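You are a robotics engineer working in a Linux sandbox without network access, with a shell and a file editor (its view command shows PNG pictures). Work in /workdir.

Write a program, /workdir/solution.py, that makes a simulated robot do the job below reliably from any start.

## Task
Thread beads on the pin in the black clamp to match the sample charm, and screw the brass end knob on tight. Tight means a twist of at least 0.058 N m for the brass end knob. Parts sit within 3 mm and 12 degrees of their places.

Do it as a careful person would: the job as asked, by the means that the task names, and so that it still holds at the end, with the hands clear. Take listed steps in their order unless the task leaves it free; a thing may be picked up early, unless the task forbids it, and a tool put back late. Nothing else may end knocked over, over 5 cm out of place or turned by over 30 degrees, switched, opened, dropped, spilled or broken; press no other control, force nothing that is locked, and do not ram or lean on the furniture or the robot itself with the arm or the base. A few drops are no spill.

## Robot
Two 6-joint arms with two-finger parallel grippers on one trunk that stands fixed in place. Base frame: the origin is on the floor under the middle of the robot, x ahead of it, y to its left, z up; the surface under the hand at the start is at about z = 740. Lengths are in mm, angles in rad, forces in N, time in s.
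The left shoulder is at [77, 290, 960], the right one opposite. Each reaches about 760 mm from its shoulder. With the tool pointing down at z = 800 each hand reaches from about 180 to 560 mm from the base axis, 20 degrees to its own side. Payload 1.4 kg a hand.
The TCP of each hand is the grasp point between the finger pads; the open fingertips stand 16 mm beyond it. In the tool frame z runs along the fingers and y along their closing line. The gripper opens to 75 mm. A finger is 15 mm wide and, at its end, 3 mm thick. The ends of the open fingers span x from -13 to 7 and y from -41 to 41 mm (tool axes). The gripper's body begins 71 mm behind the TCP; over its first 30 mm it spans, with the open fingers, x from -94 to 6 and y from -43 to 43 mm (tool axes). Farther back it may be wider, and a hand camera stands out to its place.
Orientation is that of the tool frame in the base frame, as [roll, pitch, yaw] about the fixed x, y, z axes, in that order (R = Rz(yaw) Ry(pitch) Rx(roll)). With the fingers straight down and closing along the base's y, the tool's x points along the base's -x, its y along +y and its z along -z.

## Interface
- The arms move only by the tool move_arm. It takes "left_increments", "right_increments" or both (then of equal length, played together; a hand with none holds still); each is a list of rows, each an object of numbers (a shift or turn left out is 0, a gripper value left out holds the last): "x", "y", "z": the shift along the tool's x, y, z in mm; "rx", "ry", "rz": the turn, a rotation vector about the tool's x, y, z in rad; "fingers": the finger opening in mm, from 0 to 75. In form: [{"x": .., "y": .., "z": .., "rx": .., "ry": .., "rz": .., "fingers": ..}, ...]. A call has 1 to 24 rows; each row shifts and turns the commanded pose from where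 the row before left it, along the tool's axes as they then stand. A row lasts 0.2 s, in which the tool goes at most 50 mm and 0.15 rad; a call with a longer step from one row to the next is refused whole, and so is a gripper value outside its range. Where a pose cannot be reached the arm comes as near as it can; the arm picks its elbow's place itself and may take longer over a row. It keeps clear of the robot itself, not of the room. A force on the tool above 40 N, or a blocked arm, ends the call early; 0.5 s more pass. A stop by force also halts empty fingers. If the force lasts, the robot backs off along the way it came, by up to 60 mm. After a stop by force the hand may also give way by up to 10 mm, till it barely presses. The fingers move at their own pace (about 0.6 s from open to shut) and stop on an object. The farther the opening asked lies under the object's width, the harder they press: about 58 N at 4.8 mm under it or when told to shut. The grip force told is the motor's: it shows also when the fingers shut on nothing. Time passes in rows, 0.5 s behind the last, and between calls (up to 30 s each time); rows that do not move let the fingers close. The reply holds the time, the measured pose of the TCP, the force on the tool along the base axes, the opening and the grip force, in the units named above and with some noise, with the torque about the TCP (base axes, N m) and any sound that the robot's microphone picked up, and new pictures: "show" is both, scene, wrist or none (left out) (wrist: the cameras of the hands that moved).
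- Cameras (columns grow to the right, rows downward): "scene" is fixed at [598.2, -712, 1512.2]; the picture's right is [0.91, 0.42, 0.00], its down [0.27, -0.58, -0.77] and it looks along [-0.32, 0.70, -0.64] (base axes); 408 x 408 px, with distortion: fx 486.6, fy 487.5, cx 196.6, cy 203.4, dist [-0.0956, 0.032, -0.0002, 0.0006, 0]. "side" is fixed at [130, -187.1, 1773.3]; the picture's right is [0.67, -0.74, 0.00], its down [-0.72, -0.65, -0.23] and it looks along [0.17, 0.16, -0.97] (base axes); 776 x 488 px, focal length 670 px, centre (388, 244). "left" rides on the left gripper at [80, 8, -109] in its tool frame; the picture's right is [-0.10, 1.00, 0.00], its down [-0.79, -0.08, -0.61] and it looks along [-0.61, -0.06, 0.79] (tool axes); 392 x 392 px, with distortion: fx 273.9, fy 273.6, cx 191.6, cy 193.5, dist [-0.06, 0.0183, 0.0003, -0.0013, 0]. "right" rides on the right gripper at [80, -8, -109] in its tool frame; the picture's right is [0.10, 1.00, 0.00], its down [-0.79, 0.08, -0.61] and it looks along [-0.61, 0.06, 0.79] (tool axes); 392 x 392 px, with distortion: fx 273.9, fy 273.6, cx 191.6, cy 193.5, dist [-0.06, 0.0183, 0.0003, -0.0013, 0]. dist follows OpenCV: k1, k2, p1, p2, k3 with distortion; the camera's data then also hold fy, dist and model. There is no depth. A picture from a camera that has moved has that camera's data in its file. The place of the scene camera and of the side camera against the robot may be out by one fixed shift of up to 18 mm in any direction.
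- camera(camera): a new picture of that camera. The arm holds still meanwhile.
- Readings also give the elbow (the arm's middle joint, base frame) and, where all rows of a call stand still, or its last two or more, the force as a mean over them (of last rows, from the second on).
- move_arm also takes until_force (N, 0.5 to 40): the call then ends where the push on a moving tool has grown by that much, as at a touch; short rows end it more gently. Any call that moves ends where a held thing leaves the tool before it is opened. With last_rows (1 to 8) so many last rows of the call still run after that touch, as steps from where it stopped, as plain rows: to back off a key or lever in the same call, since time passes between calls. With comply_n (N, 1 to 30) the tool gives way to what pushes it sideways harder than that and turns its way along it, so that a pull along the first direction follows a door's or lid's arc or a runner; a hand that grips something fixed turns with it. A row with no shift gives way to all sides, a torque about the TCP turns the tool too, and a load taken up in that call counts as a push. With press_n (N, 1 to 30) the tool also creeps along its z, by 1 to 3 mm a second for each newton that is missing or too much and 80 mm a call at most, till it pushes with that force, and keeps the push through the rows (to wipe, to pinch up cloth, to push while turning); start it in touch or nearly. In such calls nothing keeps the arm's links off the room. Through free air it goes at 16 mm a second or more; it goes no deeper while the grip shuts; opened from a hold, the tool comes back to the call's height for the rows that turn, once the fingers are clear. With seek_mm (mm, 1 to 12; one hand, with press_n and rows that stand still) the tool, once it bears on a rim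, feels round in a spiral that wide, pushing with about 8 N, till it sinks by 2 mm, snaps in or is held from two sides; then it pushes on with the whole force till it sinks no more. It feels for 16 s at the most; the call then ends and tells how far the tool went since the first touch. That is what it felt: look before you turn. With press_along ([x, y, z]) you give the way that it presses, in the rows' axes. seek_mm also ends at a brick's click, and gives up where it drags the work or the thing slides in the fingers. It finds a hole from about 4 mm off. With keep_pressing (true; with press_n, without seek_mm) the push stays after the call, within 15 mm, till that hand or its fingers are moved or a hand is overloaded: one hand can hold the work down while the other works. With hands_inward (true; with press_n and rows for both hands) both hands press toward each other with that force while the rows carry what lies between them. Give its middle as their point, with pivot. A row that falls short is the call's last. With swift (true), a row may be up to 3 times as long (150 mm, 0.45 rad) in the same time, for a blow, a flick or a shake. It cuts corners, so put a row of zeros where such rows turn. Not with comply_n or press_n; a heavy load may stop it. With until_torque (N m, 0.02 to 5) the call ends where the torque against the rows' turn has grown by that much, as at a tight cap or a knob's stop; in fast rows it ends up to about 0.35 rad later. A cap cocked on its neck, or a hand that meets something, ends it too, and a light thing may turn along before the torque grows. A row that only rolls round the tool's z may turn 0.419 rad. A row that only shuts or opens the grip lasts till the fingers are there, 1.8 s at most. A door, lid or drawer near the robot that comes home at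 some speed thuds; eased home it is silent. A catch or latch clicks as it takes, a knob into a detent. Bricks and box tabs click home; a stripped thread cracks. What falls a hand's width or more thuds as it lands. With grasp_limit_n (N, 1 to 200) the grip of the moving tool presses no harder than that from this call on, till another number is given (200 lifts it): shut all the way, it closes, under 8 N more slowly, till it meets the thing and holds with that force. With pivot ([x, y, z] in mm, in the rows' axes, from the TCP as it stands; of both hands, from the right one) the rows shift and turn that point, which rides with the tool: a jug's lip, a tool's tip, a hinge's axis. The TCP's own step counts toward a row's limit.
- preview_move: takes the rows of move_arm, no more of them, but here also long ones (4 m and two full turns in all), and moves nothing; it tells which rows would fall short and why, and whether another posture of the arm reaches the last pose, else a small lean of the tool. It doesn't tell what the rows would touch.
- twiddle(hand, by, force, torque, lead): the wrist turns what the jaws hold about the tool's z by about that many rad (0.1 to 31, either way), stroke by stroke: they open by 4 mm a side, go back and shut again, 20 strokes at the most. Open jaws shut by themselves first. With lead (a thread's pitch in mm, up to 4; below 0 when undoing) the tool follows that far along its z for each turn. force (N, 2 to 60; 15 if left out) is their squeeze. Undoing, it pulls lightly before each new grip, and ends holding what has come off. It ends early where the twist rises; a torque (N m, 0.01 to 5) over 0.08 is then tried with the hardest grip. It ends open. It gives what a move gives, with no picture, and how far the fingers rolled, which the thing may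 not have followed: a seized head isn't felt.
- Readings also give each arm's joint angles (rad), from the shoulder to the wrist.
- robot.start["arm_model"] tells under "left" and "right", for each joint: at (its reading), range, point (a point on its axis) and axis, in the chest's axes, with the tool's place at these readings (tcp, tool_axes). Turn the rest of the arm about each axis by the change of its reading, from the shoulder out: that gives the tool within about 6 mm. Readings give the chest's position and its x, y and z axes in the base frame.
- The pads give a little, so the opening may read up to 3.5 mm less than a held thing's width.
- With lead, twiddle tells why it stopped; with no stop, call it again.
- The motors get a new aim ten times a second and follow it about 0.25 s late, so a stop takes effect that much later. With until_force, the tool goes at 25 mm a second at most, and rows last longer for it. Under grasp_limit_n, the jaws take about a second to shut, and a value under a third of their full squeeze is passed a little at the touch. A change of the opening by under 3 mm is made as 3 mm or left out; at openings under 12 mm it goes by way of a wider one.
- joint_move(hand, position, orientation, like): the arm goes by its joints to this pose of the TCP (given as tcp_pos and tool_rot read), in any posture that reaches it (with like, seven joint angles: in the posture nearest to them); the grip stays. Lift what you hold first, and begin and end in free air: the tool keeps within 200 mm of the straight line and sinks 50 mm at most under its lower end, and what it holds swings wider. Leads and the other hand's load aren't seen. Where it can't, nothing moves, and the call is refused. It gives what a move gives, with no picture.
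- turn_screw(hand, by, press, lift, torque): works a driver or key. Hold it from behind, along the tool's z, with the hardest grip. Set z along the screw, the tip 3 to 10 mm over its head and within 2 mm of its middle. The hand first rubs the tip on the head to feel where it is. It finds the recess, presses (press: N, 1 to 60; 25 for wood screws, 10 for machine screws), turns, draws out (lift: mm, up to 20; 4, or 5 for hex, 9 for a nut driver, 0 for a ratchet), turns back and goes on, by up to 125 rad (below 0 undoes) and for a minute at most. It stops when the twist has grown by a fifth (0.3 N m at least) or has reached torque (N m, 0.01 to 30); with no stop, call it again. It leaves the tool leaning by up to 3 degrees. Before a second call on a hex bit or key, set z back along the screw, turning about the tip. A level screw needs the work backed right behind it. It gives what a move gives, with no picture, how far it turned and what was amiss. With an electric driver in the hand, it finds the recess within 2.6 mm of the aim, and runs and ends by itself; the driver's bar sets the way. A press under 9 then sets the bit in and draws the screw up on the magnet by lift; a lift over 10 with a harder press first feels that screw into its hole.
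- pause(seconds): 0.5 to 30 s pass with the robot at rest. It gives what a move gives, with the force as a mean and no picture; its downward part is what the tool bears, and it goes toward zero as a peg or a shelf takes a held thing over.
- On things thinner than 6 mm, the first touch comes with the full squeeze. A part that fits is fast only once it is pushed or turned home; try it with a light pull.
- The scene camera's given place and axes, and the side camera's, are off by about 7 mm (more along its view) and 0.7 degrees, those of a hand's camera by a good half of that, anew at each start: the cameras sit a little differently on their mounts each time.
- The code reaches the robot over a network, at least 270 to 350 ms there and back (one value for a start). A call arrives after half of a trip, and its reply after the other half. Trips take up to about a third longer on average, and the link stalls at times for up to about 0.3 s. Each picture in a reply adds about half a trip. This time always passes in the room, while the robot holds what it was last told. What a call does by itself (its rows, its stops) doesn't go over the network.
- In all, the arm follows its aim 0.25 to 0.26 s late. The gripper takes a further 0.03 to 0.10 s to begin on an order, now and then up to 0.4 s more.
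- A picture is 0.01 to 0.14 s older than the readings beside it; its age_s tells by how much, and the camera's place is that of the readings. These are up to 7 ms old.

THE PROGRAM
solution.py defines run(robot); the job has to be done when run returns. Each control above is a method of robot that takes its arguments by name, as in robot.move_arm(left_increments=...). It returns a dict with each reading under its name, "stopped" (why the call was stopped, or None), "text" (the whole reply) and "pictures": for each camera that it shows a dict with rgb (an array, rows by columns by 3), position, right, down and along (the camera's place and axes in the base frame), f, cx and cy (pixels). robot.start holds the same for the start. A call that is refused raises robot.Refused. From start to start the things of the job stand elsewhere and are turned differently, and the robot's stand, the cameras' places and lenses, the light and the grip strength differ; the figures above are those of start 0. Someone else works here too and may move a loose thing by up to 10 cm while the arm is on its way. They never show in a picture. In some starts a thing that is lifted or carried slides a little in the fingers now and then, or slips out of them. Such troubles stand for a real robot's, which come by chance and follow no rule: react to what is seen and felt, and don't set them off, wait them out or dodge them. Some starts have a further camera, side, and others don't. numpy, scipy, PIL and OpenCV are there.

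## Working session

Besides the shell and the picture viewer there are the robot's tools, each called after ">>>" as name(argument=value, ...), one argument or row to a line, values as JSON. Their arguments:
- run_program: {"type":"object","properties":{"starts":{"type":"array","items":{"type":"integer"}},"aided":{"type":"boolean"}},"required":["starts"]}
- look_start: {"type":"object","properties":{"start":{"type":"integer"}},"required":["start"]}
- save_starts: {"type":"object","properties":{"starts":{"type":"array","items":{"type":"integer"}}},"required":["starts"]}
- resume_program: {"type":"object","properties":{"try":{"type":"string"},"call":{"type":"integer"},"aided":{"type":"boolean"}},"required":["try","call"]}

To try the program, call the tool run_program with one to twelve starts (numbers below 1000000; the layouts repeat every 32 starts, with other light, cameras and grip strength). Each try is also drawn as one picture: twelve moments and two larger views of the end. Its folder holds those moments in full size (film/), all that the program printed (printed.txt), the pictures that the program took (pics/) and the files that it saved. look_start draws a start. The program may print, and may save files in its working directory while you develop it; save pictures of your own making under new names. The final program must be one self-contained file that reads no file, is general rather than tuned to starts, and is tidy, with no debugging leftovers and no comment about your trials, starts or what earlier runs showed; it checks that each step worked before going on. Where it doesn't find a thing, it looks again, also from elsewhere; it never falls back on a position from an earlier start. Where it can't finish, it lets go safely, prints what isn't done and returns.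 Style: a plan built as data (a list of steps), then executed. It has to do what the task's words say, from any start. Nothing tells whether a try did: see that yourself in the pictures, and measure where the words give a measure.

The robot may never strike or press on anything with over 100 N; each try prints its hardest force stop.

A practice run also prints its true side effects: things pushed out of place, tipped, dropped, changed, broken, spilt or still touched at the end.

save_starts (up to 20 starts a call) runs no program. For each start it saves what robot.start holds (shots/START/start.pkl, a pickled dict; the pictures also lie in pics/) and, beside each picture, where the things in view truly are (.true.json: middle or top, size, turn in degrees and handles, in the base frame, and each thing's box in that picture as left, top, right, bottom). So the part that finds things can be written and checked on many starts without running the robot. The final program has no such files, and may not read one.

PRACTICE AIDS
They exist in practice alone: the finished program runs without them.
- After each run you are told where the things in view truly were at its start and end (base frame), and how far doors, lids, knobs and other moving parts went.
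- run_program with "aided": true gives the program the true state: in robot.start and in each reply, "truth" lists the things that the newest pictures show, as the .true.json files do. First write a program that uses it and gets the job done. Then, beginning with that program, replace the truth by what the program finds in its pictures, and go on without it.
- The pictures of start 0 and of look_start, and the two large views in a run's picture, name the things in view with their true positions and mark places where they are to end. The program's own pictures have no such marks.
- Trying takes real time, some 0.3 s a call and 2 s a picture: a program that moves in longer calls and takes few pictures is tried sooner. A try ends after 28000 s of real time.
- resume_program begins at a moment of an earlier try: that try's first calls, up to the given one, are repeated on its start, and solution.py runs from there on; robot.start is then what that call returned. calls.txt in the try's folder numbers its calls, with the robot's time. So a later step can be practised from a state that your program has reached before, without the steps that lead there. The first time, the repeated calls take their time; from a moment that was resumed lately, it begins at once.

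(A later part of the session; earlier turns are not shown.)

```bash
cd /workdir; cat src/c_arm.py src/d_view.py
```

```text
# ---------------------------------------------------------------- moving an arm

FRICTION = deg([0.33, 1.05, 1.05, 0.8, 0.8, 0.75])   # by this much a moving joint trails its aim
JERK = deg([0.08, 0.2, 0.5, 0.2, 0.2, 0.2])          # scatter of a joint's smallest steps
PLAY = deg([0.14, 0.05, 0.04, 0.03, 0.15, 0.10])     # slack between motor and link
WIDE = 75.0


class Arm:
    """One arm, driven in joint space, with its friction fed forward."""

    def __init__(self, robot, name):
        self.robot, self.name, self.side = robot, name, SIDES[name]
        self.errors = np.zeros(15)   # joint offsets, base shift, camera turn, camera shift
        self.table_tint = None
        self.opening = WIDE
        self.play = np.zeros(6)
        self.joints = self.command = self.read_joints(robot.start)
        self.reply = robot.start
        self.camera_place = np.array([80.0, 7.7 * self.side, -109.0])
        self.camera_axes = turn(2, deg(90 + 5.57 * self.side)) @ turn(0, deg(-37.68))

    def read_joints(self, reply):
        axes = Rotation.from_euler("xyz", reply[f"{self.name}_tool_rot"]).as_matrix()
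        return inverse(self.side, np.array(reply[f"{self.name}_tcp_pos"], float), axes)

    def reading(self, key):
        return self.reply[f"{self.name}_{key}"]

    def pose(self, joints=None):
        """The true TCP pose at these joint readings, or now."""
        joints = self.joints + self.play if joints is None else joints
        place, axes = forward(self.side, joints + sag(joints) + self.errors[:6])
        return place + self.errors[6:9], axes

    def point(self, held, joints=None):
        """Where a point given in tool axes truly is."""
        place, axes = self.pose(joints)
        return place + axes @ held

    def solve(self, point, axes, held=np.zeros(3)):
        """Joint readings that bring the tool point held to point."""
        joints = inverse(self.side, point - axes @ held - self.errors[6:9], axes) - self.errors[:6]
        return joints - sag(joints)

    def mount(self):
        """The camera's true place and axes in the tool frame."""
        twist = Rotation.from_rotvec(self.errors[9:12] - deg([0.4, 0, 0])).as_matrix()
        return self.camera_place + self.errors[12:], self.camera_axes @ twist

    def camera(self, joints=None):
        place, axes = self.pose(joints)
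        offset, twist = self.mount()
        return place + axes @ offset, axes @ twist

    def take(self, reply, via=None):
        """Note a reply's readings; via is a waypoint passed shortly before the end."""
        joints = self.read_joints(reply)
        for before, after in itertools.pairwise([self.joints, joints] if via is None else [self.joints, via, joints]):
            moved = np.sign(after - before) * np.maximum(np.abs(after - before) - deg(0.1), 0)
            self.play = np.clip(self.play - moved, -PLAY, PLAY)
        self.joints, self.reply = joints, reply

    def jump(self, joints):
        """Go by the robot's own joint move, which also tells us its aim anew."""
        place, axes = forward(self.side, joints)
        self.take(self.robot.joint_move(hand=self.name, position=place.tolist(),
                                        orientation=Rotation.from_matrix(axes).as_euler("xyz").tolist()))
        self.command = np.array(joints)

    def rows(self, waypoints, step):
        """The rows that lead the aim through joint waypoints, at most step mm each."""
        rows = []
        for goal in waypoints:
            goal = np.clip(goal, LOWEST + 0.005, HIGHEST - 0.005)
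            places, axes = forward(self.side, np.linspace(self.command, goal, 9))
            far = np.linalg.norm(np.diff(places, axis=0), axis=1).max() / step
            turned = Rotation.from_matrix(axes[:-1].swapaxes(1, 2) @ axes[1:]).magnitude().max() / 0.13
            count = max(1, int(np.ceil(8 * max(far, turned))))
            places, axes = forward(self.side, np.linspace(self.command, goal, count + 1))
            for i in range(count):
                shift = (places[i + 1] - places[i]) @ axes[i]
                twist = Rotation.from_matrix(axes[i].T @ axes[i + 1]).as_rotvec()
                rows.append(dict(zip(("x", "y", "z", "rx", "ry", "rz"), [*shift.tolist(), *twist.tolist()])))
            self.command = goal
        return rows

    def send(self, rows, via=None, **options):
        for first in range(0, len(rows), 24):
            reply = self.robot.move_arm(**{f"{self.name}_increments": rows[first:first + 24]}, **options)
            if reply["stopped"] or first + 24 >= len(rows):
                self.take(reply, via)
            if reply["stopped"]:
                self.jump(self.joints)
                raise Trouble(f"the {self.name} arm was stopped: {reply['stopped']}")
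        if np.abs(self.command - self.joints).max() > deg(7):
            self.jump(self.joints)
            raise Trouble(f"the {self.name} arm did not get where it was sent")

    def follow(self, path, step=35.0, bias=0.0, lead=FRICTION, **options):
        """Run along joint waypoints, each joint led by its friction while it moves."""
        path = np.vstack([self.joints, path])
        aims = []
        for start, goal in itertools.pairwise(path):
            ahead = lead * np.clip((goal - start) / deg(0.25), -1, 1) + bias
            aims.append(goal + ahead)
        rows = self.rows(aims, step) + [{}, {}]
        self.send(rows, via=path[-2] if len(path) > 3 else None, **options)

    def line(self, point, axes, held=np.zeros(3), step=20.0):
        """Carry the tool point held to point along a straight line."""
        start = self.point(held)
        count = int(np.linalg.norm(point - start) / step) + 1
        now = self.pose()[1]
        twist = Rotation.from_matrix(now.T @ axes).as_rotvec()
        shares = np.linspace(0, 1, count + 1)[1:, None]
        path = self.solve(start + shares * (point - start),
                          now @ Rotation.from_rotvec(shares * twist).as_matrix(), held)
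        if joint_room(path).min() < 0:
            raise Trouble(f"the {self.name} arm cannot reach there")
        self.follow(path, step * 1.5)

    def slopes(self, held):
        """How the tool point held moves with each joint: 3 by 6, mm per rad."""
        return (self.point(held, self.joints + 1e-4 * np.eye(6)) - self.point(held, self.joints)).T / 1e-4

    def settle(self, point, held=np.zeros(3), within=(1.0, 1.0, 1.0), tries=6):
        """Creep up to point by as few joints as will do, for a joint that sticks does not stray.

        within is the error allowed along x, y and z, or a matrix that maps an error to its share of what is allowed.
        """
        scale = np.diag(1 / np.array(within)) if np.ndim(within) == 1 else within
        last = np.zeros(6)
        for _ in range(tries):
            miss = scale @ (point - self.point(held))
            if np.linalg.norm(miss) < 1:
                return True
            step = fewest_joints(scale @ self.slopes(held), miss)
            way = np.sign(step)
            strain = np.where(way * last > 0, way * (self.command - self.joints), 0)
            goal = self.joints + step + way * np.clip(strain, 0.9 * FRICTION, 2.2 * FRICTION)
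            self.send(self.rows(np.linspace(self.command, goal, 3)[1:], 20) + [{}, {}])
            last = way
        return np.linalg.norm(scale @ (point - self.point(held))) < 1

    def sink(self, depth, held):
        """Lower the tool point held by the shoulder alone, which keeps the other joints stuck where they are."""
        goal = self.joints.copy()
        goal[1] += -depth / self.slopes(held)[2, 1] + np.sign(depth) * FRICTION[1]
        self.send(self.rows([goal], 5) + [{}, {}])

    def relax(self):
        """Take the strain off the joints without moving."""
        self.send(self.rows([self.joints], 30) + [{}])

    def fingers(self, opening, force=None):
        """Open or shut the grip; returns the opening that it gets to."""
        options = {} if force is None else {"grasp_limit_n": force}
        self.send(self.rows([self.joints], 30) + [{"fingers": opening}], **options)
        self.opening = opening or self.reading("width")
        return self.reading("width")

    def look(self):
        return View(self, self.robot.camera(camera=self.name)["pictures"][self.name])


def fewest_joints(slopes, miss):
    """The joint step that best makes up miss, given each moving joint's jerk."""
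    best, least = None, np.inf
    for count in (1, 2, 3):
        for chosen in map(list, itertools.combinations(range(5), count)):
            part = slopes[:, chosen]
            angles = np.linalg.solve(part.T @ part + np.eye(count) / deg(2.5) ** 2, part.T @ miss)
            cost = (np.sum((miss - part @ angles) ** 2) + np.sum((part * JERK[chosen]) ** 2) * 0.5
                    + np.sum((angles / deg(2.5)) ** 2))
            if cost < least:
                best, least = np.zeros(6), cost
                best[chosen] = angles
    return best


# ---------------------------------------------------------------- pictures

COLOURS = ("red", "teal", "blue", "gold", "cream")


def through_lens(lens, local):
    """Pixels of points given in a camera's axes."""
    depth = np.maximum(local[..., 2], 1.0)
    x, y = np.clip(local[..., 0] / depth, -2, 2), np.clip(local[..., 1] / depth, -2, 2)
    k1, k2, p1, p2, k3 = lens.get("dist", np.zeros(5))
    r = x * x + y * y
    gain = 1 + r * (k1 + r * (k2 + r * k3))
    return np.stack([lens["cx"] + lens["f"] * (x * gain + 2 * p1 * x * y + p2 * (r + 2 * x * x)),
                     lens["cy"] + lens.get("fy", lens["f"]) * (y * gain + p1 * (r + 2 * y * y) + 2 * p2 * x * y)], -1)


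def sample(image, pixels, outside=None):
    """An image's values at pixels, between grid points too."""
    if image.ndim == 3:
        return np.stack([sample(image[..., k], pixels, outside) for k in range(image.shape[2])], -1)
    edge = {"mode": "nearest"} if outside is None else {"cval": outside}
    return map_coordinates(image, [pixels[..., 1], pixels[..., 0]], order=1, output=np.float32, **edge)


def fill_hull(image, pixels, value):
    hull = cv2.convexHull(np.round(pixels * 8).astype(np.int32))
    cv2.fillConvexPoly(image, hull, value, shift=3)


def disc(radius):
    return cv2.getStructuringElement(cv2.MORPH_ELLIPSE, (2 * radius + 1, 2 * radius + 1))


@dataclass(eq=False)
class Blob:
    """A patch of one colour that may be a part."""
    view: "View"
    colour: str
    pixel: np.ndarray
    hull: np.ndarray
    on_board: bool
    yellowness: float

    @property
    def height(self):
        return (BOARD if self.on_board else TABLE) + 9

    @cached_property
    def bearing(self):
        return self.view.bearings(self.pixel[None])[0]

    def place(self):
        return self.view.on_level(self.pixel[None], self.height)[0]

    def size(self):
        """The diameter, in mm, of a disc that looks as large."""
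        far = np.linalg.norm(self.place() - self.view.camera()[0])
        return 2 * np.sqrt(cv2.contourArea(self.hull) / np.pi * self.bearing[2] ** 3) * far / self.view.lens["f"]


class View:
    """A hand camera's picture. Colours are log ratios to the table's, which shade does not change."""

    def __init__(self, arm, picture):
        self.arm, self.lens, self.opening = arm, picture, arm.opening
        self.rgb = np.asarray(picture["rgb"], np.float32)
        given = np.column_stack([picture[k] for k in ("right", "down", "along")])
        axes = Rotation.from_matrix(given).as_matrix() @ arm.camera_axes.T
        self.joints = inverse(arm.side, picture["position"] - axes @ arm.camera_place, axes) + arm.play

    def camera(self):
        return self.arm.camera(self.joints)

    def project(self, points):
        place, axes = self.camera()
        return through_lens(self.lens, (points - place) @ axes)

    def bearings(self, pixels):
        """Unit directions of pixels, in the camera's axes."""
        lens = self.lens
        matrix = np.array([[lens["f"], 0, lens["cx"]], [0, lens.get("fy", lens["f"]), lens["cy"]], [0, 0, 1]])
        flat = cv2.undistortPoints(np.asarray(pixels, float).reshape(-1, 1, 2), matrix,
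                                   np.array(lens.get("dist", np.zeros(5)), float))[:, 0]
        return unit(np.column_stack([flat, np.ones(len(flat))]))

    def rays(self, pixels):
        return self.bearings(pixels) @ self.camera()[1].T

    def on_level(self, pixels, height):
        """Where pixels' rays meet a level plane."""
        place, rays = self.camera()[0], self.rays(pixels)
        return place + rays * ((height - place[2]) / np.minimum(rays[:, 2], -0.02))[:, None]

    def hand_mask(self, margin, other=None):
        """Pixels that the camera's own hand covers, or nearly; or the other arm's, as it stands now."""
        mask = np.zeros(self.rgb.shape[:2], np.uint8)
        place, axes = other.pose() if other else self.arm.pose(self.joints)
        for piece in hand_pieces(round((other or self).opening))[:5]:
            between = piece[:, None] + np.linspace(0, 1, 4)[:, None, None, None] * (piece - piece[:, None])
            fill_hull(mask, self.project(place + between.reshape(-1, 3) @ axes.T), 1)
        return cv2.dilate(mask, disc(margin)) > 0

    @cached_property
    def free(self):
        return ~self.hand_mask(4)

    @cached_property
    def open(self):
        return ~self.hand_mask(1)

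    @cached_property
    def slopes(self):
        """Slopes along columns and rows of the brightness and of two colour differences, over the brightness."""
        smooth = cv2.GaussianBlur(self.rgb, (0, 0), 0.7)
        planes = smooth @ np.array([[0.33, 1.5, 0], [0.34, -1.5, -1.5], [0.33, 0, 1.5]], np.float32)
        bright = cv2.GaussianBlur(planes[..., 0], (0, 0), 5)[..., None] + 25
        return np.dstack(np.gradient(planes, axis=(1, 0))) / bright

    @cached_property
    def light(self):
        return cv2.GaussianBlur(self.rgb, (0, 0), 0.7).max(2)

    @cached_property
    def raw_tint(self):
        logs = np.log(cv2.GaussianBlur(self.rgb, (0, 0), 0.9) + 4)
        return logs[..., ::2] - logs[..., 1:2]

    @cached_property
    def masks(self):
        """Which pixels have which colour."""
        red, blue = np.moveaxis(self.raw_tint - self.arm.table_tint, -1, 0)
        table = (red > -0.12) & (red < 0.05) & (np.abs(blue) < 0.16) & (self.light > 35) & self.free
        bright = np.median(self.light[table]) if table.any() else 150.0
        lit = self.light > 0.14 * bright
        masks = {"red": (red > 0.58) & (blue > -0.3),
                 "teal": (red < -0.2) & (blue < 0.3),
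                 "blue": (blue > 0.3) & (red < 0.1) & (blue > 0.3 + red),
                 "gold": (blue < -0.2) & (blue < -0.08 - 1.25 * red),
                 "cream": (red > 0.055) & (red < 0.22) & (blue > -0.14) & (blue < 0.13) & (self.light > 0.3 * bright),
                 "board": (red > 0.22) & (red < 0.58) & (blue < 0.05) & (blue > -0.08 - 1.25 * red)}
        masks = {name: mask & lit for name, mask in masks.items()}
        return {**masks, "table": table, "black": (self.light < 0.42 * bright) & (red > -0.02) & (red < 0.2) & (blue > 0)}

    @cached_property
    def blobs(self):
        """The bead-sized patches of colour that lie whole on the table or a board."""
        found = []
        for colour in COLOURS:
            mask = self.masks[colour].astype(np.uint8)
            if colour in ("gold", "cream"):
                mask = cv2.morphologyEx(cv2.morphologyEx(mask, cv2.MORPH_CLOSE, disc(1)), cv2.MORPH_OPEN, disc(2))
            for contour in cv2.findContours(mask, cv2.RETR_EXTERNAL, cv2.CHAIN_APPROX_SIMPLE)[0]:
                blob = self.blob(colour, cv2.convexHull(contour)) if 20 < cv2.contourArea(contour) < 4000 else None
                if blob and 10 < blob.size() < 30 and in_work_area(blob.place()):
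                    found.append(blob)
        return found

    def blob(self, colour, hull):
        moments = cv2.moments(hull)
        inside = cv2.fillConvexPoly(np.zeros(self.light.shape, np.uint8), hull, 1)
        near = cv2.dilate(inside, disc(3)) > 0
        ring = (cv2.dilate(inside, disc(6)) > 0) & ~near & self.free
        length, width = sorted(cv2.minAreaRect(hull)[1], reverse=True)
        cut = near[[0, -1]].any() or near[:, [0, -1]].any() or not self.open[inside > 0].all()
        if cut or length > 2.1 * width + 2 or ring.sum() < 10:
            return None
        table, board = self.masks["table"][ring].mean(), self.masks["board"][ring].mean()
        if table + board < 0.62:
            return None
        yellowness = self.arm.table_tint[1] - np.percentile(self.raw_tint[inside > 0, 1], 25)
        return Blob(self, colour, np.array([moments["m10"], moments["m01"]]) / moments["m00"], hull,
                    board > 0.55 * table, yellowness)


def in_work_area(points):
    return ((points[..., :2] > WORK_AREA[0]) & (points[..., :2] < WORK_AREA[1])).all(-1)


def table_tint(views):
    """The table's colour to this camera: the commonest in the middle of the work area."""
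    grid = box(np.arange(280, 600, 8), np.arange(-220, 220, 8), [TABLE])
    tints = []
    for view in views:
        pixels = view.project(grid)
        seen = sample(view.free & (view.light > 50) & (view.light < 250), pixels, 0) > 0.9
        tints.append(sample(view.raw_tint, pixels[seen]))
    tints = np.vstack(tints)
    greenest = tints[tints[:, 0] < np.percentile(tints[:, 0], 70)]
    return np.median(greenest, axis=0)


# ---------------------------------------------------------------- learning the arms' errors

TIP_MARKS = np.array([[5.6, -39.0, 12.6], [5.6, 39.0, 12.6]])   # the open fingertips' ends, as seen
ERROR_SPREAD = np.r_[deg([0.5, 0.6, 0.6, 2.5, 1.5, 2.0]), [12, 8, 8], deg([0.6] * 3), [4, 4, 4]]


def fingertips(views):
    """Pixels of the two open fingertips, from pictures in which only the fingers stand still."""
    arm = views[0].arm
    brightest = np.sort([view.rgb[..., 1] for view in views], axis=0)[-2]
    tips = []
    for column, row in through_lens(views[0].lens, (TIP_MARKS - arm.camera_place) @ arm.camera_axes).astype(int):
        patch = brightest[row - 24:row + 30, column - 30:column + 30]
        dark, light = np.percentile(patch, 3), np.percentile(patch, 65)
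        cover = np.clip((light - patch) / (light - dark) * 1.6 - 0.3, 0, 1)
        _, labels = cv2.connectedComponents((cover > 0.5).astype(np.uint8))
        cover *= cv2.dilate((labels == np.bincount(labels[-1], cover[-1] > 0.5).argmax()).astype(np.uint8), disc(2))
        above = np.cumsum(cover.sum(1))
        cover *= np.clip((60 - above) / np.maximum(cover.sum(1), 1e-3) + 1, 0, 1)[:, None]
        rows, columns = np.indices(cover.shape)
        tips.append([column - 30 + np.average(columns, weights=cover), row - 24 + np.average(rows, weights=cover)])
    return np.array(tips)


def calibrate(arms, views, wanted, widths=(40, 30, 20, 14, 10, 7, 5)):
    """Choose the arms' errors so that all pictures agree on where the parts and the fingertips are."""
    own = {arm: [view for view in views if view.arm is arm] for arm in arms}
    blobs = {arm: [blob for view in own[arm] for blob in view.blobs if wanted(blob)] for arm in arms}
    tips = {arm: fingertips([view for view in own[arm] if view.opening == WIDE]) for arm in arms}
    every = [blob for arm in arms for blob in blobs[arm]]
    pairs = np.array([(i, j) for (i, a), (j, b) in itertools.combinations(enumerate(every), 2)
                      if a.colour == b.colour and a.view is not b.view]).reshape(-1, 2)
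    if len(pairs) < 20:
        raise Trouble("too few beads are in sight")
    joints = {arm: np.array([blob.view.joints for blob in blobs[arm]]).reshape(-1, 6) for arm in arms}
    bearings = {arm: np.array([blob.bearing for blob in blobs[arm]]).reshape(-1, 3) for arm in arms}
    heights = np.array([blob.height for blob in every])
    middle = {arm: inverse(arm.side, np.array([380, 150 * arm.side, 850]), aim(0, 0)) for arm in arms}

    def places(errors):
        starts, rays = [], []
        for arm, part in zip(arms, errors.reshape(len(arms), -1)):
            arm.errors = part
            place, axes = arm.camera(joints[arm])
            starts.append(place)
            rays.append(np.einsum("nij,nj->ni", axes, bearings[arm]))
        starts, rays = np.vstack(starts), np.vstack(rays)
        far = (heights - starts[:, 2]) / rays[:, 2]
        return (starts + far[:, None] * rays)[:, :2], far / -rays[:, 2] / 450

    def misfit(errors, chosen, weights):
        spots = places(errors)[0]
        terms = [((spots[chosen[:, 0]] - spots[chosen[:, 1]]) * weights[:, None]).ravel()]
        for arm in arms:
            place, axes = arm.mount()
            terms += [arm.errors / ERROR_SPREAD,
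                      (arm.pose(middle[arm])[0] - forward(arm.side, middle[arm])[0]) / 5,
                      (through_lens(own[arm][0].lens, (TIP_MARKS - place) @ axes) - tips[arm]).ravel() / 0.4]
        return np.concatenate(terms)

    errors = np.concatenate([arm.errors for arm in arms])
    for width in widths:
        spots, blur = places(errors)
        apart = np.linalg.norm(spots[pairs[:, 0]] - spots[pairs[:, 1]], axis=1)
        scatter = np.hypot(blur[pairs[:, 0]], blur[pairs[:, 1]])
        kept = apart < 3 * width
        weights = 1 / (1 + (apart / width) ** 2) / np.hypot(scatter, width / 4) / 2
        errors = least_squares(misfit, errors, args=(pairs[kept], weights[kept]), max_nfev=2,
                               x_scale=np.tile(ERROR_SPREAD, len(arms))).x
    places(errors)
```

```bash
cd /workdir; cat src/e_world.py src/f_fit.py
```

```text
# ---------------------------------------------------------------- where things are

BOARD_HALF = np.array([52.0, 76.0])
PEGS = box((-24, 24), (-48, 0, 48), [0])[:, :2]
HAND_BALLS = ((-8, 0, -4, 40), (-45, 0, -60, 70), (-45, 0, -115, 80), (-50, 0, -185, 90), (70, 0, -120, 55))
SIGHT_LINE = turn(1, deg(-23)) @ UP     # in tool axes, from the camera past the fingertips


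@dataclass(eq=False)
class Part:
    """A loose bead or the knob."""
    colour: str
    middle: np.ndarray
    size: float = 0.0            # as it looks from afar
    yellowness: float = 0.0
    shape: Shape = None          # known once it has been seen from close by
    axes: np.ndarray = None      # the third runs along the hole


def upright(spots, heights):
    """Points at each of the heights over each spot."""
    spots = np.asarray(spots, float)[..., None, :2]
    return np.concatenate(np.broadcast_arrays(spots[..., :1], spots[..., 1:], np.reshape(heights, (-1, 1))), -1)


def votes(views, images, points):
    """The mean, over the views that see them, of what the images show at each row of points."""
    total, count = 0.0, 0.0
    for view, image in zip(views, images):
        pixels = view.project(points)
        seen = sample(view.free, pixels, 0)
        total = total + (sample(image, pixels, 0) * seen).sum(-1)
        count = count + seen.sum(-1)
    return total / (count + points.shape[-2])


def best_column(views, signs, around=None):
    """The spot that the views agree on best, and how well. A sign is an image per view and the heights at which it shows."""
    spot = WORK_AREA.mean(0) if around is None else around
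    spans = [(np.ptp(WORK_AREA, axis=0) / 2, 5.0)] if around is None else []
    for span, step in spans + [((8, 8), 1.0)]:
        spots = spot + box(np.arange(-span[0], span[0], step), np.arange(-span[1], span[1], step), [0])[:, :2]
        score = 1.0
        for images, heights in signs:
            blurred = [cv2.GaussianBlur(image.astype(np.float32), (0, 0), 1 + 0.3 * step) for image in images]
            score = score * votes(views, blurred, upright(spots, heights))
        spot = spots[score.argmax()]
    return spot, score.max()


def thin_lines(view):
    """Where a picture shows a thin line that is darker than both its sides."""
    logs = np.log(cv2.GaussianBlur(view.rgb[..., 2], (0, 0), 0.7) + 10)
    return np.clip(cv2.morphologyEx(logs, cv2.MORPH_BLACKHAT, disc(4)) / 0.5, 0, 1)


def bead_colours(view):
    """Where a picture shows bead colours in patches as wide as a bead."""
    mask = np.any([view.masks[colour] for colour in COLOURS], axis=0).astype(np.uint8)
    wide = cv2.dilate(cv2.morphologyEx(mask, cv2.MORPH_OPEN, np.ones((31, 31), np.uint8)), disc(6))
    return cv2.morphologyEx(cv2.morphologyEx(mask & ~wide, cv2.MORPH_CLOSE, disc(2)), cv2.MORPH_OPEN, disc(3))


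@lru_cache(None)
def hand_faces(opening):
    return [np.unique(ConvexHull(piece).equations.round(4), axis=0) for piece in hand_pieces(opening)]


class World:
    """What stands on the table, and how far an arm keeps from it."""

    def __init__(self, arms):
        self.arms = arms
        self.pin = self.sample = None
        self.boards, self.parts = [], []

    def find_fixtures(self, views):
        black = [cv2.dilate((view.masks["black"] & view.free).astype(np.uint8), disc(4)) for view in views]
        self.pin, pin_score = best_column(views, [([thin_lines(view) for view in views], np.linspace(COLLAR + 15, PIN_TIP - 8, 5)),
                                                  (black, [TABLE + 18])], self.pin)
        self.sample, sample_score = best_column(views, [([bead_colours(view) for view in views],
                                                         np.linspace(COLLAR, PIN_TIP - 20, 5))], self.sample)
        self.scores = pin_score, sample_score
        if pin_score < 0.12:
            raise Trouble("the pin in its clamp is not in sight")
        if sample_score < 0.3:
            raise Trouble("the sample charm is not in sight")

    def find_boards(self, views):
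        step = 2.0
        xs, ys = (np.arange(*span, step) for span in WORK_AREA.T)
        cells = box(xs, ys, [BOARD])[:, None]
        wood = votes(views, [view.masks["board"] for view in views], cells)
        table = votes(views, [view.masks["table"] for view in views], cells)
        mask = ((wood > 0.15) & (wood > table)).reshape(len(xs), len(ys)).astype(np.uint8)
        mask = cv2.morphologyEx(cv2.morphologyEx(mask, cv2.MORPH_CLOSE, disc(3)), cv2.MORPH_OPEN, disc(3))
        self.boards = []
        for contour in cv2.findContours(mask, cv2.RETR_EXTERNAL, cv2.CHAIN_APPROX_SIMPLE)[0]:
            corners = cv2.boxPoints(cv2.minAreaRect(contour))[:, ::-1] * step + WORK_AREA[0]
            short, long = sorted(np.diff(corners[:3], axis=0), key=np.linalg.norm)
            if np.abs(np.linalg.norm([short, long], axis=1) - 2 * BOARD_HALF).max() < 25:
                self.boards.append((corners.mean(0), unit(np.array([short, long]))))

    def floor(self, points, margin=0.0):
        """The height of the table or the board under points; above everything while nothing is known."""
        height = np.full(points.shape[:-1], TABLE if self.pin is not None else SAMPLE_TOP + 25)
        for middle, axes in self.boards:
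            height[(np.abs((points[..., :2] - middle) @ axes.T) < BOARD_HALF + margin).all(-1)] = BOARD
        return height

    def is_loose(self, blob):
        """Whether a blob is neither a bit of the clamp nor of a charm."""
        place, camera = blob.place(), blob.view.camera()[0]
        if (np.abs(place[:2] - self.pin) < (26, 56)).all() or np.linalg.norm(place[:2] - self.sample) < 36:
            return False
        heights = np.arange(TABLE + 15, SAMPLE_TOP, 6)
        columns = upright(self.sample, heights) - camera
        return np.linalg.norm(np.cross(columns, unit(place - camera)), axis=1).min() > 17

    def find_parts(self, views):
        """Gather the blobs that several views agree on."""
        blobs = [blob for view in views for blob in view.blobs if self.is_loose(blob)]
        places = np.array([blob.place() for blob in blobs]).reshape(-1, 3)
        colours = np.array([blob.colour for blob in blobs])
        apart = np.linalg.norm(places[:, None, :2] - places[:, :2], axis=-1)
        alike, left = (apart < 10) & (colours[:, None] == colours), np.ones(len(blobs), bool)
        self.parts = []
        while (alike & left)[left].sum(1).max(initial=0) >= 2:
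            first = ((alike & left).sum(1) * left).argmax()
            group = np.flatnonzero(alike[first] & left)
            self.parts.append(Part(colours[first], np.median(places[group], axis=0),
                                   np.median([blobs[i].size() for i in group]),
                                   np.median([blobs[i].yellowness for i in group])))
            self.parts[-1].count = len(group)
            left &= ~(apart[first] < np.where(colours == colours[first], 24, 14))

    def obstacles(self, arm, without):
        """Balls (x, y, z, radius) that cover the things, with the room that each needs."""
        groups = [(box([BEAM_FRONT - 12], np.arange(-400, 401, 20), [BEAM_TOP - 12]), 24)]
        if self.pin is not None:
            groups += [(box(self.pin[0] + np.r_[-10, 10], self.pin[1] + np.r_[-16, 0, 16], [TABLE + 22]), 20),
                       (box(self.pin[:1], self.pin[1] + np.r_[-36, 36], [TABLE]), 17),
                       (upright(self.sample, np.linspace(TABLE + 20, SAMPLE_TOP - 9, 10)), 22),
                       (upright(self.sample + 22 * turn(2, deg(np.arange(0, 360, 45)))[:, :2, 0], [TABLE + 6, TABLE + 22]), 23)]
            if "pin" not in without:
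                groups.append((upright(self.pin, np.linspace(COLLAR, PIN_TIP + 2, 9)), 19))
        groups += [(part.middle, 14) for part in self.parts if part not in without]
        groups += [(upright(middle + PEGS @ axes, [BOARD + 3]), 6) for middle, axes in self.boards]
        for other in self.arms:
            if other is not arm:
                groups += [(np.linspace(*chain(other.side, other.joints)[0][2:4], 5), 80)]
                groups += [(other.point(np.array(middle)), radius) for *middle, radius in HAND_BALLS]
        return np.vstack([np.pad(np.reshape(points, (-1, 3)), ((0, 0), (0, 1)), constant_values=radius)
                          for points, radius in groups])

    def clearance(self, arm, joints, opening=None, without=(), graze=False):
        """The room to spare round the arm at each row of joint readings; below zero it is too near something.

        With graze, fingertips that just clear the ground count as clear.
        """
        opening = round(arm.opening if opening is None else opening)
        balls = self.obstacles(arm, without)
        links, tcp, axes = chain(arm.side, joints + sag(joints) + arm.errors[:6])
        tcp = tcp + arm.errors[6:9]
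        local = (balls[:, :3] - tcp[:, None]) @ axes
        room = [((local @ faces[:, :3].T + faces[:, 3]).max(-1) - balls[:, 3]).min(-1) for faces in hand_faces(opening)]
        for start, end in itertools.pairwise(links[2:5]):
            for point in np.linspace(start, end, 4)[1:] + arm.errors[6:9]:
                room.append((np.linalg.norm(balls[:, :3] - point[:, None], axis=-1) - balls[:, 3]).min(-1) - 50)
        corners = np.vstack(hand_pieces(opening))
        points = tcp[:, None] + corners @ axes.swapaxes(1, 2)
        ground = np.maximum((points[..., 0] < BEAM_FRONT + 5) * (BEAM_TOP + 5), self.floor(points, 4))
        over = points[..., 2] - ground - np.where(corners[:, 2] > 0, 0, 4)
        room.append(np.where(graze & (corners[:, 2] > 0) & (over > 0.5), np.inf, over).min(-1))
        return np.min(room, axis=0)

    def is_clear(self, arm, start, goal, ends, without):
        """Whether the joints can go straight from start to goal; more room is asked far from the ends."""
        far = np.linalg.norm(np.diff(forward(arm.side, np.linspace(start, goal, 5))[0], axis=0), axis=1).sum()
        path = np.linspace(start, goal, int(far / 10 + np.abs(goal - start).max() / 0.08) + 2)
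        away = np.linalg.norm(arm.pose(path)[0][:, None] - ends[:, :3], axis=-1)
        needed = np.minimum((ends[:, 3] + 0.2 * away).min(1), 14)
        return (self.clearance(arm, path, without=without) >= needed).all()

    def route(self, arm, goal, without=()):
        """Joint waypoints from where the arm is to goal that keep clear of everything."""
        pair = np.array([arm.joints, goal])
        ends = np.column_stack([arm.pose(pair)[0], np.minimum(self.clearance(arm, pair, without=without), 2) - 2])
        if self.is_clear(arm, *pair, ends, without):
            return pair[1:]
        random = np.random.default_rng(0)
        exits = []
        for joints in pair:
            place, axes = arm.pose(joints)
            shifts = random.normal(size=(90, 3)) * 0.35 + UP
            shifts *= random.uniform(20, 230, (90, 1))
            tips = Rotation.from_rotvec(np.outer(random.normal(0.1, 0.2, 90), np.cross(place - shoulder(arm.side), UP) / 450))
            options = arm.solve(place + shifts, tips.as_matrix() @ axes)
            options = options[joint_room(options) > 0.05]
            options = options[self.clearance(arm, options, without=without) > 14] if len(options) else options
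            exits.append([joints] + [via for via in options if self.is_clear(arm, joints, via, ends, without)])
        paths = [np.array([pair[0], out, back, pair[1]]) for out, back in itertools.product(*exits)]
        paths.sort(key=lambda path: np.linalg.norm(np.diff(path, axis=0) * (4, 4, 3, 2, 2, 1), axis=1).sum())
        for path in paths[:60] + paths[60::max(1, len(paths) // 150)]:
            if self.is_clear(arm, path[1], path[2], ends, without):
                return np.array([b for a, b in itertools.pairwise(path) if np.any(a != b)])
        raise Trouble(f"the {arm.name} arm has no clear way")

    def in_sight(self, arm, joints, target):
        """For rows of joint readings: whether nothing stands between the camera and target."""
        balls = self.obstacles(arm, ())
        balls = balls[np.linalg.norm(balls[:, :3] - target, axis=1) > balls[:, 3]]
        line = target + np.linspace(0.06, 1, 25)[:, None, None] * (arm.camera(joints)[0] - target)
        return (np.linalg.norm(line[..., None, :] - balls[:, :3], axis=-1) > balls[:, 3]).all((0, 2))

    def viewpoint(self, arm, target, yaw, pitch, distance, aside=0.0, leeway=deg(75)):
        """Joint readings for a look at target, as near to the wish as reach and room allow, and how far from it they are.

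        aside rolls the hand out of the level; leeway is how far the yaw may differ.
        """
        changes = box(np.linspace(-leeway, leeway, 13), deg(np.arange(-30, 61, 6)), np.arange(0, 260, 20))
        cost = np.linalg.norm(changes / (leeway / 3, deg(15), 50), axis=1)
        yaws, pitches, distances = (changes + (yaw, pitch, distance)).T
        axes = aim(yaws, pitches) @ turn(0, aside)
        held = arm.mount()[0] * (1, 0, 1) + np.outer(distances, SIGHT_LINE)
        options = arm.solve(target - np.einsum("nij,nj->ni", axes, held), axes)
        if self.sample is not None and target[2] > COLLAR and np.linalg.norm(target[:2] - self.sample) > 30:
            behind = (self.sample - target[:2]) @ turn(2, yaws)[:, :2, :2]
            cost = cost + 2 * ((behind[:, 0] > 0) & (np.abs(behind[:, 1]) < 40))
        order = np.argsort(cost)
        order = order[joint_room(options[order]) > deg(3)]
        for first in range(0, len(order), 100):
            some = order[first:first + 100]
            good = (self.clearance(arm, options[some]) > 12) & self.in_sight(arm, options[some], target)
            if good.any():
                return options[some[good][0]], cost[some[good][0]]
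        return None, np.inf


def heading(arm, point):
    """The yaw of the line from the arm's shoulder to point."""
    return np.arctan2(point[1] - shoulder(arm.side)[1], point[0] - shoulder(arm.side)[0])


# ---------------------------------------------------------------- measuring a part from close by

def along(axis, spin=0.0):
    """Axes whose third is the given unit vector: upright ones, spun and then tipped over the shortest way."""
    hinge = np.cross(UP, axis) + [1e-9, 0, 0]
    return Rotation.from_rotvec(unit(hinge) * np.arccos(np.clip(axis[2], -1, 1))).as_matrix() @ turn(2, spin)


def outline(view, shape, middle, axes, count=48):
    """Pixels evenly spread round a shape's outline, and the outward normals there."""
    ring = cv2.convexHull(view.project(middle + shape.corners @ axes.T).astype(np.float32))[:, 0]
    ring = np.vstack([ring, ring[:1]])
    run = np.r_[0, np.cumsum(np.linalg.norm(np.diff(ring, axis=0), axis=1))]
    at = np.linspace(0, run[-1], count, endpoint=False) + [[-1], [0], [1]]
    before, pixels, after = np.stack([np.interp(at % run[-1], run, values) for values in ring.T], -1)
    return pixels, unit(after - before)[:, ::-1] * (1, -1)


def edge_strength(view, pixels, normals):
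    """How fast the colour changes across the normals, as a share of the brightness per pixel."""
    slope = sample(view.slopes, pixels).reshape(pixels.shape[:-1] + (2, 3))
    return np.linalg.norm((slope * normals[..., None]).sum(-2), axis=-1)


def snap(view, pixels, normals, span, colour=None):
    """The whole-pixel shift that lays an outline best on the picture's edges, with the colour inside it."""
    shifts = box(*[np.arange(-span, span + 1)] * 2, [0])[:, :2]
    moved = pixels + shifts[:, None]
    strength, seen = edge_strength(view, moved, normals), sample(view.open, moved, 0)
    score = strength / (strength + 0.05)
    if colour:
        inside, outside = (sample(view.masks[colour], moved + step * normals) for step in (-2, 3))
        score = score * (1 - sample(view.masks["black"], moved - 2 * normals) * (1 - inside)) + 0.3 * (inside - outside)
    return shifts[((seen * score).sum(1) / (seen.sum(1) + 2)).argmax()]


def edges(view, pixels, normals, span):
    """How far along each normal the nearest clear edge lies, and how much each may be trusted."""
    steps = np.arange(-span - 1, span + 1.01, 0.25)
    line = pixels[:, None] + steps[:, None] * normals[:, None]
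    strength = edge_strength(view, line, normals[:, None])
    rows, peak = np.arange(len(pixels)), (strength * np.exp(-0.5 * (steps / span) ** 2))[:, 4:-4].argmax(1) + 4
    near = peak[:, None] + np.arange(-4, 5)
    bump = np.maximum(strength[rows[:, None], near] - 0.6 * strength[rows, peak, None], 0) + 1e-9
    trust = strength[rows, peak] / (strength[rows, peak] + 0.04) * (sample(view.open, line, 0).min(1) > 0.5)
    return (bump * steps[near]).sum(1) / bump.sum(1), trust


def fit_outline(view, pixels, normals):
    """Shift and swell an outline onto the edges; returns the shift, the swell and each point's misfit and trust."""
    design, change = np.column_stack([normals, np.ones(len(normals))]), np.zeros(3)
    for span in (2.0, 1.25):
        offsets, trust = edges(view, pixels + change[:2] + change[2] * normals, normals, span)
        offsets = offsets + design @ change
        for _ in range(4):
            weighed = design.T * trust / (1 + ((offsets - design @ change) / (0.3 * span)) ** 2)
            change = np.linalg.solve(weighed @ design + np.diag([0.01, 0.01, 2.0]), weighed @ offsets)
    return change[:2], change[2], offsets - design @ change, trust


def colour_spot(view, colour, point, span):
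    """The pixel near point's where a bead-sized patch of the colour lies, and how fully it fills it."""
    pixel = view.project(point)
    scale = view.lens["f"] / np.linalg.norm(point - view.camera()[0])
    mask = (view.masks[colour] & view.open).astype(np.float32)
    inner, outer = (disc(int(round(radius * scale))).astype(np.float32) for radius in (10, 14))
    core = cv2.filter2D(mask, -1, inner) / inner.sum()
    score = core - 0.5 * (cv2.filter2D(mask, -1, outer) - core * inner.sum()) / (outer.sum() - inner.sum())
    rows, columns = np.indices(mask.shape)
    apart = np.hypot(columns - pixel[0], rows - pixel[1]) / (span * scale)
    score = np.where(apart < 1, cv2.GaussianBlur(score, (0, 0), 2) - 0.05 * apart ** 2, -1)
    row, column = np.unravel_index(score.argmax(), score.shape)
    return np.array([column, row], float), score.max()


def moved_to(view, point, pixel):
    """The point as far from the camera that shows at pixel."""
    place = view.camera()[0]
    return place + view.rays(pixel[None])[0] * np.linalg.norm(point - place)


def place_in(view, shape, middle, axes, span, colour=None, hidden=None):
    """Lay a shape on a picture near middle; returns where it then lies and how ill it fits."""
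    pixels, normals = outline(view, shape, middle, axes)
    if hidden is not None:
        shown = sample(hidden, pixels) < 0.5
        if shown.sum() < 10:
            return middle, 1.0
        pixels, normals = pixels[shown], normals[shown]
    shift = snap(view, pixels, normals, span, colour)
    fine, swell, misfit, trust = fit_outline(view, pixels + shift, normals)
    seen = sample(view.open, pixels + shift, 0)
    fault = (trust * np.minimum((misfit + 0.4 * swell) ** 2, 1) + (seen - trust).clip(0) * 0.3).sum() / (seen.sum() + 1e-3)
    return moved_to(view, middle, view.project(middle) + shift + fine), fault if seen.mean() > 0.3 else 1.0


def colour_fault(view, colour, shape, middle, axes):
    """How far the colour fails to stop at a shape's outline."""
    pixels, normals = outline(view, shape, middle, axes)
    inside, outside = (sample(view.masks[colour], pixels + step * normals).mean() for step in (-2.5, 3))
    return 1 - inside + outside


def hole_evidence(view, shape, middle, axes):
    """For hole axes (n by 3): how much dark area, in square mm, a picture shows where the hole would be."""
    ring, normals = outline(view, shape, middle, axes.T if shape is CUBE else np.eye(3))
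    inside = np.zeros(view.light.shape, np.uint8)
    fill_hull(inside, ring - 0.7 * normals, 1)
    light = view.light * inside
    dark = inside * view.open * (1 - light / (cv2.morphologyEx(light, cv2.MORPH_CLOSE, disc(6)) + 1))
    across = unit(np.cross(axes, [0.6, 0.8, 1e-3]))
    angles = np.arange(16)[:, None] * np.pi * (3 - np.sqrt(5))
    spokes = (np.cos(angles) * across[:, None] + np.sin(angles) * np.cross(axes, across)[:, None])
    spokes *= HOLE * np.sqrt((np.arange(16)[:, None] + 0.5) / 16)
    total = 0.0
    for end in (-1,) if shape is KNOB else (-1, 1):
        mouths = middle + end * (shape.below - 0.3) * axes
        pixels = view.project(mouths[:, None] + spokes)
        facing = (unit(view.camera()[0] - mouths) * end * axes).sum(1).clip(0)
        total = total + np.pi * HOLE ** 2 * facing * ((sample(dark, pixels) - 0.2) * sample(view.open, pixels, 0)).mean(1)
    return total


def outline_evidence(view, shape, middle, axes):
    """For hole axes (n by 3) of a nearly round shape: how well its outline in a picture suits each."""
    radius = shape.reach(np.linspace(-1, 1, 21)).mean()
    pixels, normals = outline(view, Shape("ball", 0, 0, 0, ball(radius, -radius, radius)), middle, np.eye(3))
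    offsets, trust = edges(view, pixels, normals, 1.5)
    steps = (view.rays(pixels + normals) - view.rays(pixels)) * np.linalg.norm(middle - view.camera()[0])
    misfit = radius + offsets * np.linalg.norm(steps, axis=1) - shape.reach(axes @ unit(steps).T)
    design, weights = np.column_stack([normals, np.ones(len(normals))]), np.tile(trust, (len(axes), 1))
    for _ in range(3):
        normal = np.einsum("dk,ki,kj->dij", weights, design, design) + np.diag([0.01, 0.01, 3])
        left = misfit - np.linalg.solve(normal, ((weights * misfit) @ design)[..., None])[..., 0] @ design.T
        weights = trust / (1 + (left / 0.2) ** 2)
    return -0.15 * (trust * np.log1p((left / 0.2) ** 2)).sum(1)


def cone(axis, step, count):
    """Unit vectors on a grid round axis."""
    grid = box(*[np.arange(-count, count + 1) * step] * 2, [1])
    return unit(grid) @ along(axis).T


def directions(step):
    """Unit vectors spread evenly all round."""
    heights = np.linspace(1, -1, int(4 * np.pi / step ** 2))
    angles = np.arange(len(heights)) * np.pi * (3 - np.sqrt(5))
    radii = np.sqrt(1 - heights ** 2)
    return np.column_stack([radii * np.cos(angles), radii * np.sin(angles), heights])


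def hole_axis(views, middles, shape):
    """The axis of a round bead or the knob. Upright is taken unless the pictures clearly speak against it."""
    def evidence(axes):
        return sum(hole_evidence(view, shape, middle, axes) + outline_evidence(view, shape, middle, axes)
                   for view, middle in zip(views, middles))

    options = directions(deg(6))
    options = cone(options[evidence(options).argmax()], deg(1.5), 4)
    scores = evidence(np.vstack([options, UP]))
    axis = options[scores[:-1].argmax()]
    if shape is not KNOB and axis[2] < 0:
        axis = -axis
    DEBUG.append((np.degrees(np.arccos(axis[2])), scores.max() - scores[-1]))
    return UP if axis[2] > np.cos(deg(14)) or scores.max() - scores[-1] < 1.5 else axis


DEBUG = []


def recognise(views, middles, colour, shapes):
    """The shape and axes that best fit a part seen near middles in the views; also its place in each, and the misfit."""
    def best(shape, options, starts, span):
        fits = []
        for axes in options:
            places, faults = zip(*(place_in(view, shape, middle, axes, span) for view, middle in zip(views, starts)))
            stray = np.mean([colour_fault(view, colour, shape, place, axes) for view, place in zip(views, places)])
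            fits.append((np.mean(faults) + 0.3 * stray, shape, axes, places))
        return min(fits, key=lambda fit: fit[0])

    def refined(shape):
        lying = [along(turn(2, yaw)[:, 0]) for yaw in deg(np.arange(0, 180, 12))]
        options = {CUBE: turn(2, deg(np.arange(0, 90, 9))), BARREL: [np.eye(3), *lying]}.get(shape, [np.eye(3)])
        fit = best(shape, options, middles, 5)
        for step in deg([4, 2, 1]):
            _, _, axes, places = fit
            if shape is CUBE:
                fit = best(shape, turn(2, np.array([-step, 0, step])) @ axes, places, 0)
            elif shape is BARREL and axes[2, 2] < 0.9:
                fit = best(shape, map(along, cone(axes[:, 2], step, 1)), places, 0)
        return fit

    fault, shape, axes, places = min(map(refined, shapes), key=lambda fit: fit[0])
    if shape is CUBE:
        evidence = sum(hole_evidence(view, shape, place, axes.T) for view, place in zip(views, places))
        axes = np.roll(axes, 2 - (evidence + (0, 0, 1)).argmax(), axis=1)
    elif shape is not BARREL:
        fault, shape, axes, places = best(shape, [along(hole_axis(views, places, shape))], places, 0)
    return shape, axes, places, fault


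def meet(views, points, near, spread):
    """Where the lines of sight to points meet, given that it is within about spread of near; and how far they miss it."""
    total = np.diag(1 / np.broadcast_to(spread, 3) ** 2.0)
    pull, flats = total @ near, []
    for view, point in zip(views, points):
        ray = unit(point - view.camera()[0])
        flats.append(np.eye(3) - np.outer(ray, ray))
        total, pull = total + flats[-1] / 0.25 ** 2, pull + flats[-1] @ point / 0.25 ** 2
    found = np.linalg.solve(total, pull)
    return found, max(np.linalg.norm(flat @ (point - found)) for flat, point in zip(flats, points))


def pin_tip_in(view, tip, foot, span):
    """Where the pin's tip lies in a picture, as a point near tip, and how clearly it shows; the pin is bare down to foot."""
    scale = view.lens["f"] / np.linalg.norm(tip - view.camera()[0])
    start, way = view.project(tip), unit(view.project(foot) - view.project(tip))
    side = np.array([way[1], -way[0]])
    bare = min(np.linalg.norm(view.project(foot) - start), 30 * scale)
    reach = int(span * scale)
    downs, acrosses = np.arange(-reach - 12, reach + bare + 1), np.arange(-reach - 8, reach + 8.1, 0.25)
    grid = start + downs[:, None, None] * way + acrosses[:, None] * side
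    logs = np.log(sample(cv2.GaussianBlur(view.rgb, (0, 0), 0.6), grid) + 10)
    brass = cv2.blur(logs @ np.float32([0.35, 0.35, -1.2]), (int(6 * scale) | 1, 1))
    gap = int(12 * scale)
    ridge = np.minimum(brass - np.roll(brass, gap, 1), brass - np.roll(brass, -gap, 1)) * sample(view.open, grid, 0)
    level = np.clip(ridge / 0.25, -0.3, 1)
    sums = np.cumsum(level + 0.2 * np.clip(ridge, 0, 1), axis=0)
    length, rows = int(max(bare - 2, 4)), np.arange(11, 2 * reach + 13)
    near = min(length, 10)
    score = ((sums[rows + length] - sums[rows]) / length + (sums[rows + near] - sums[rows]) / near) / 2 - (sums[rows] - sums[rows - 8]) / 8
    score -= 0.2 * (downs[rows, None] ** 2 + acrosses ** 2) / reach ** 2
    row, column = np.unravel_index(score[:, 32:-32].argmax(), score[:, 32:-32].shape)
    clarity, row, column = score[row, column + 32], rows[row], column + 32
    columns = column + np.arange(-gap, gap + 1)
    strip = brass[row + 2:row + 1 + length, columns]
    strip = strip - np.linspace(strip[:, 0], strip[:, -1], len(columns)).T
    weights = np.maximum(strip - 0.35 * strip.max(1, keepdims=True), 0) + 1e-6
    middles, runs = weights @ acrosses[columns] / weights.sum(1), np.arange(len(weights)) + 1.5
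    trust = np.clip(ridge[row + 2:row + 1 + length, column] / 0.3, 0.01, 1)
    design, line = np.column_stack([np.ones(len(runs)), runs]), np.array([np.median(middles), 0])
    for _ in range(3):
        weighed = design.T * trust / (1 + ((middles - design @ line) / 0.3) ** 2)
        line = np.linalg.solve(weighed @ design + np.diag([0, 60]), weighed @ middles)
    profile = ridge[row - 4:row + 6, column]
    share = np.clip(profile / max(np.median(profile[-4:]), 0.05), 0, 1)
    end = downs[row + 3] + 0.5 - share[:-2].sum() + 0.8 * scale
    return moved_to(view, tip, start + end * way + line[0] * side), clarity
```

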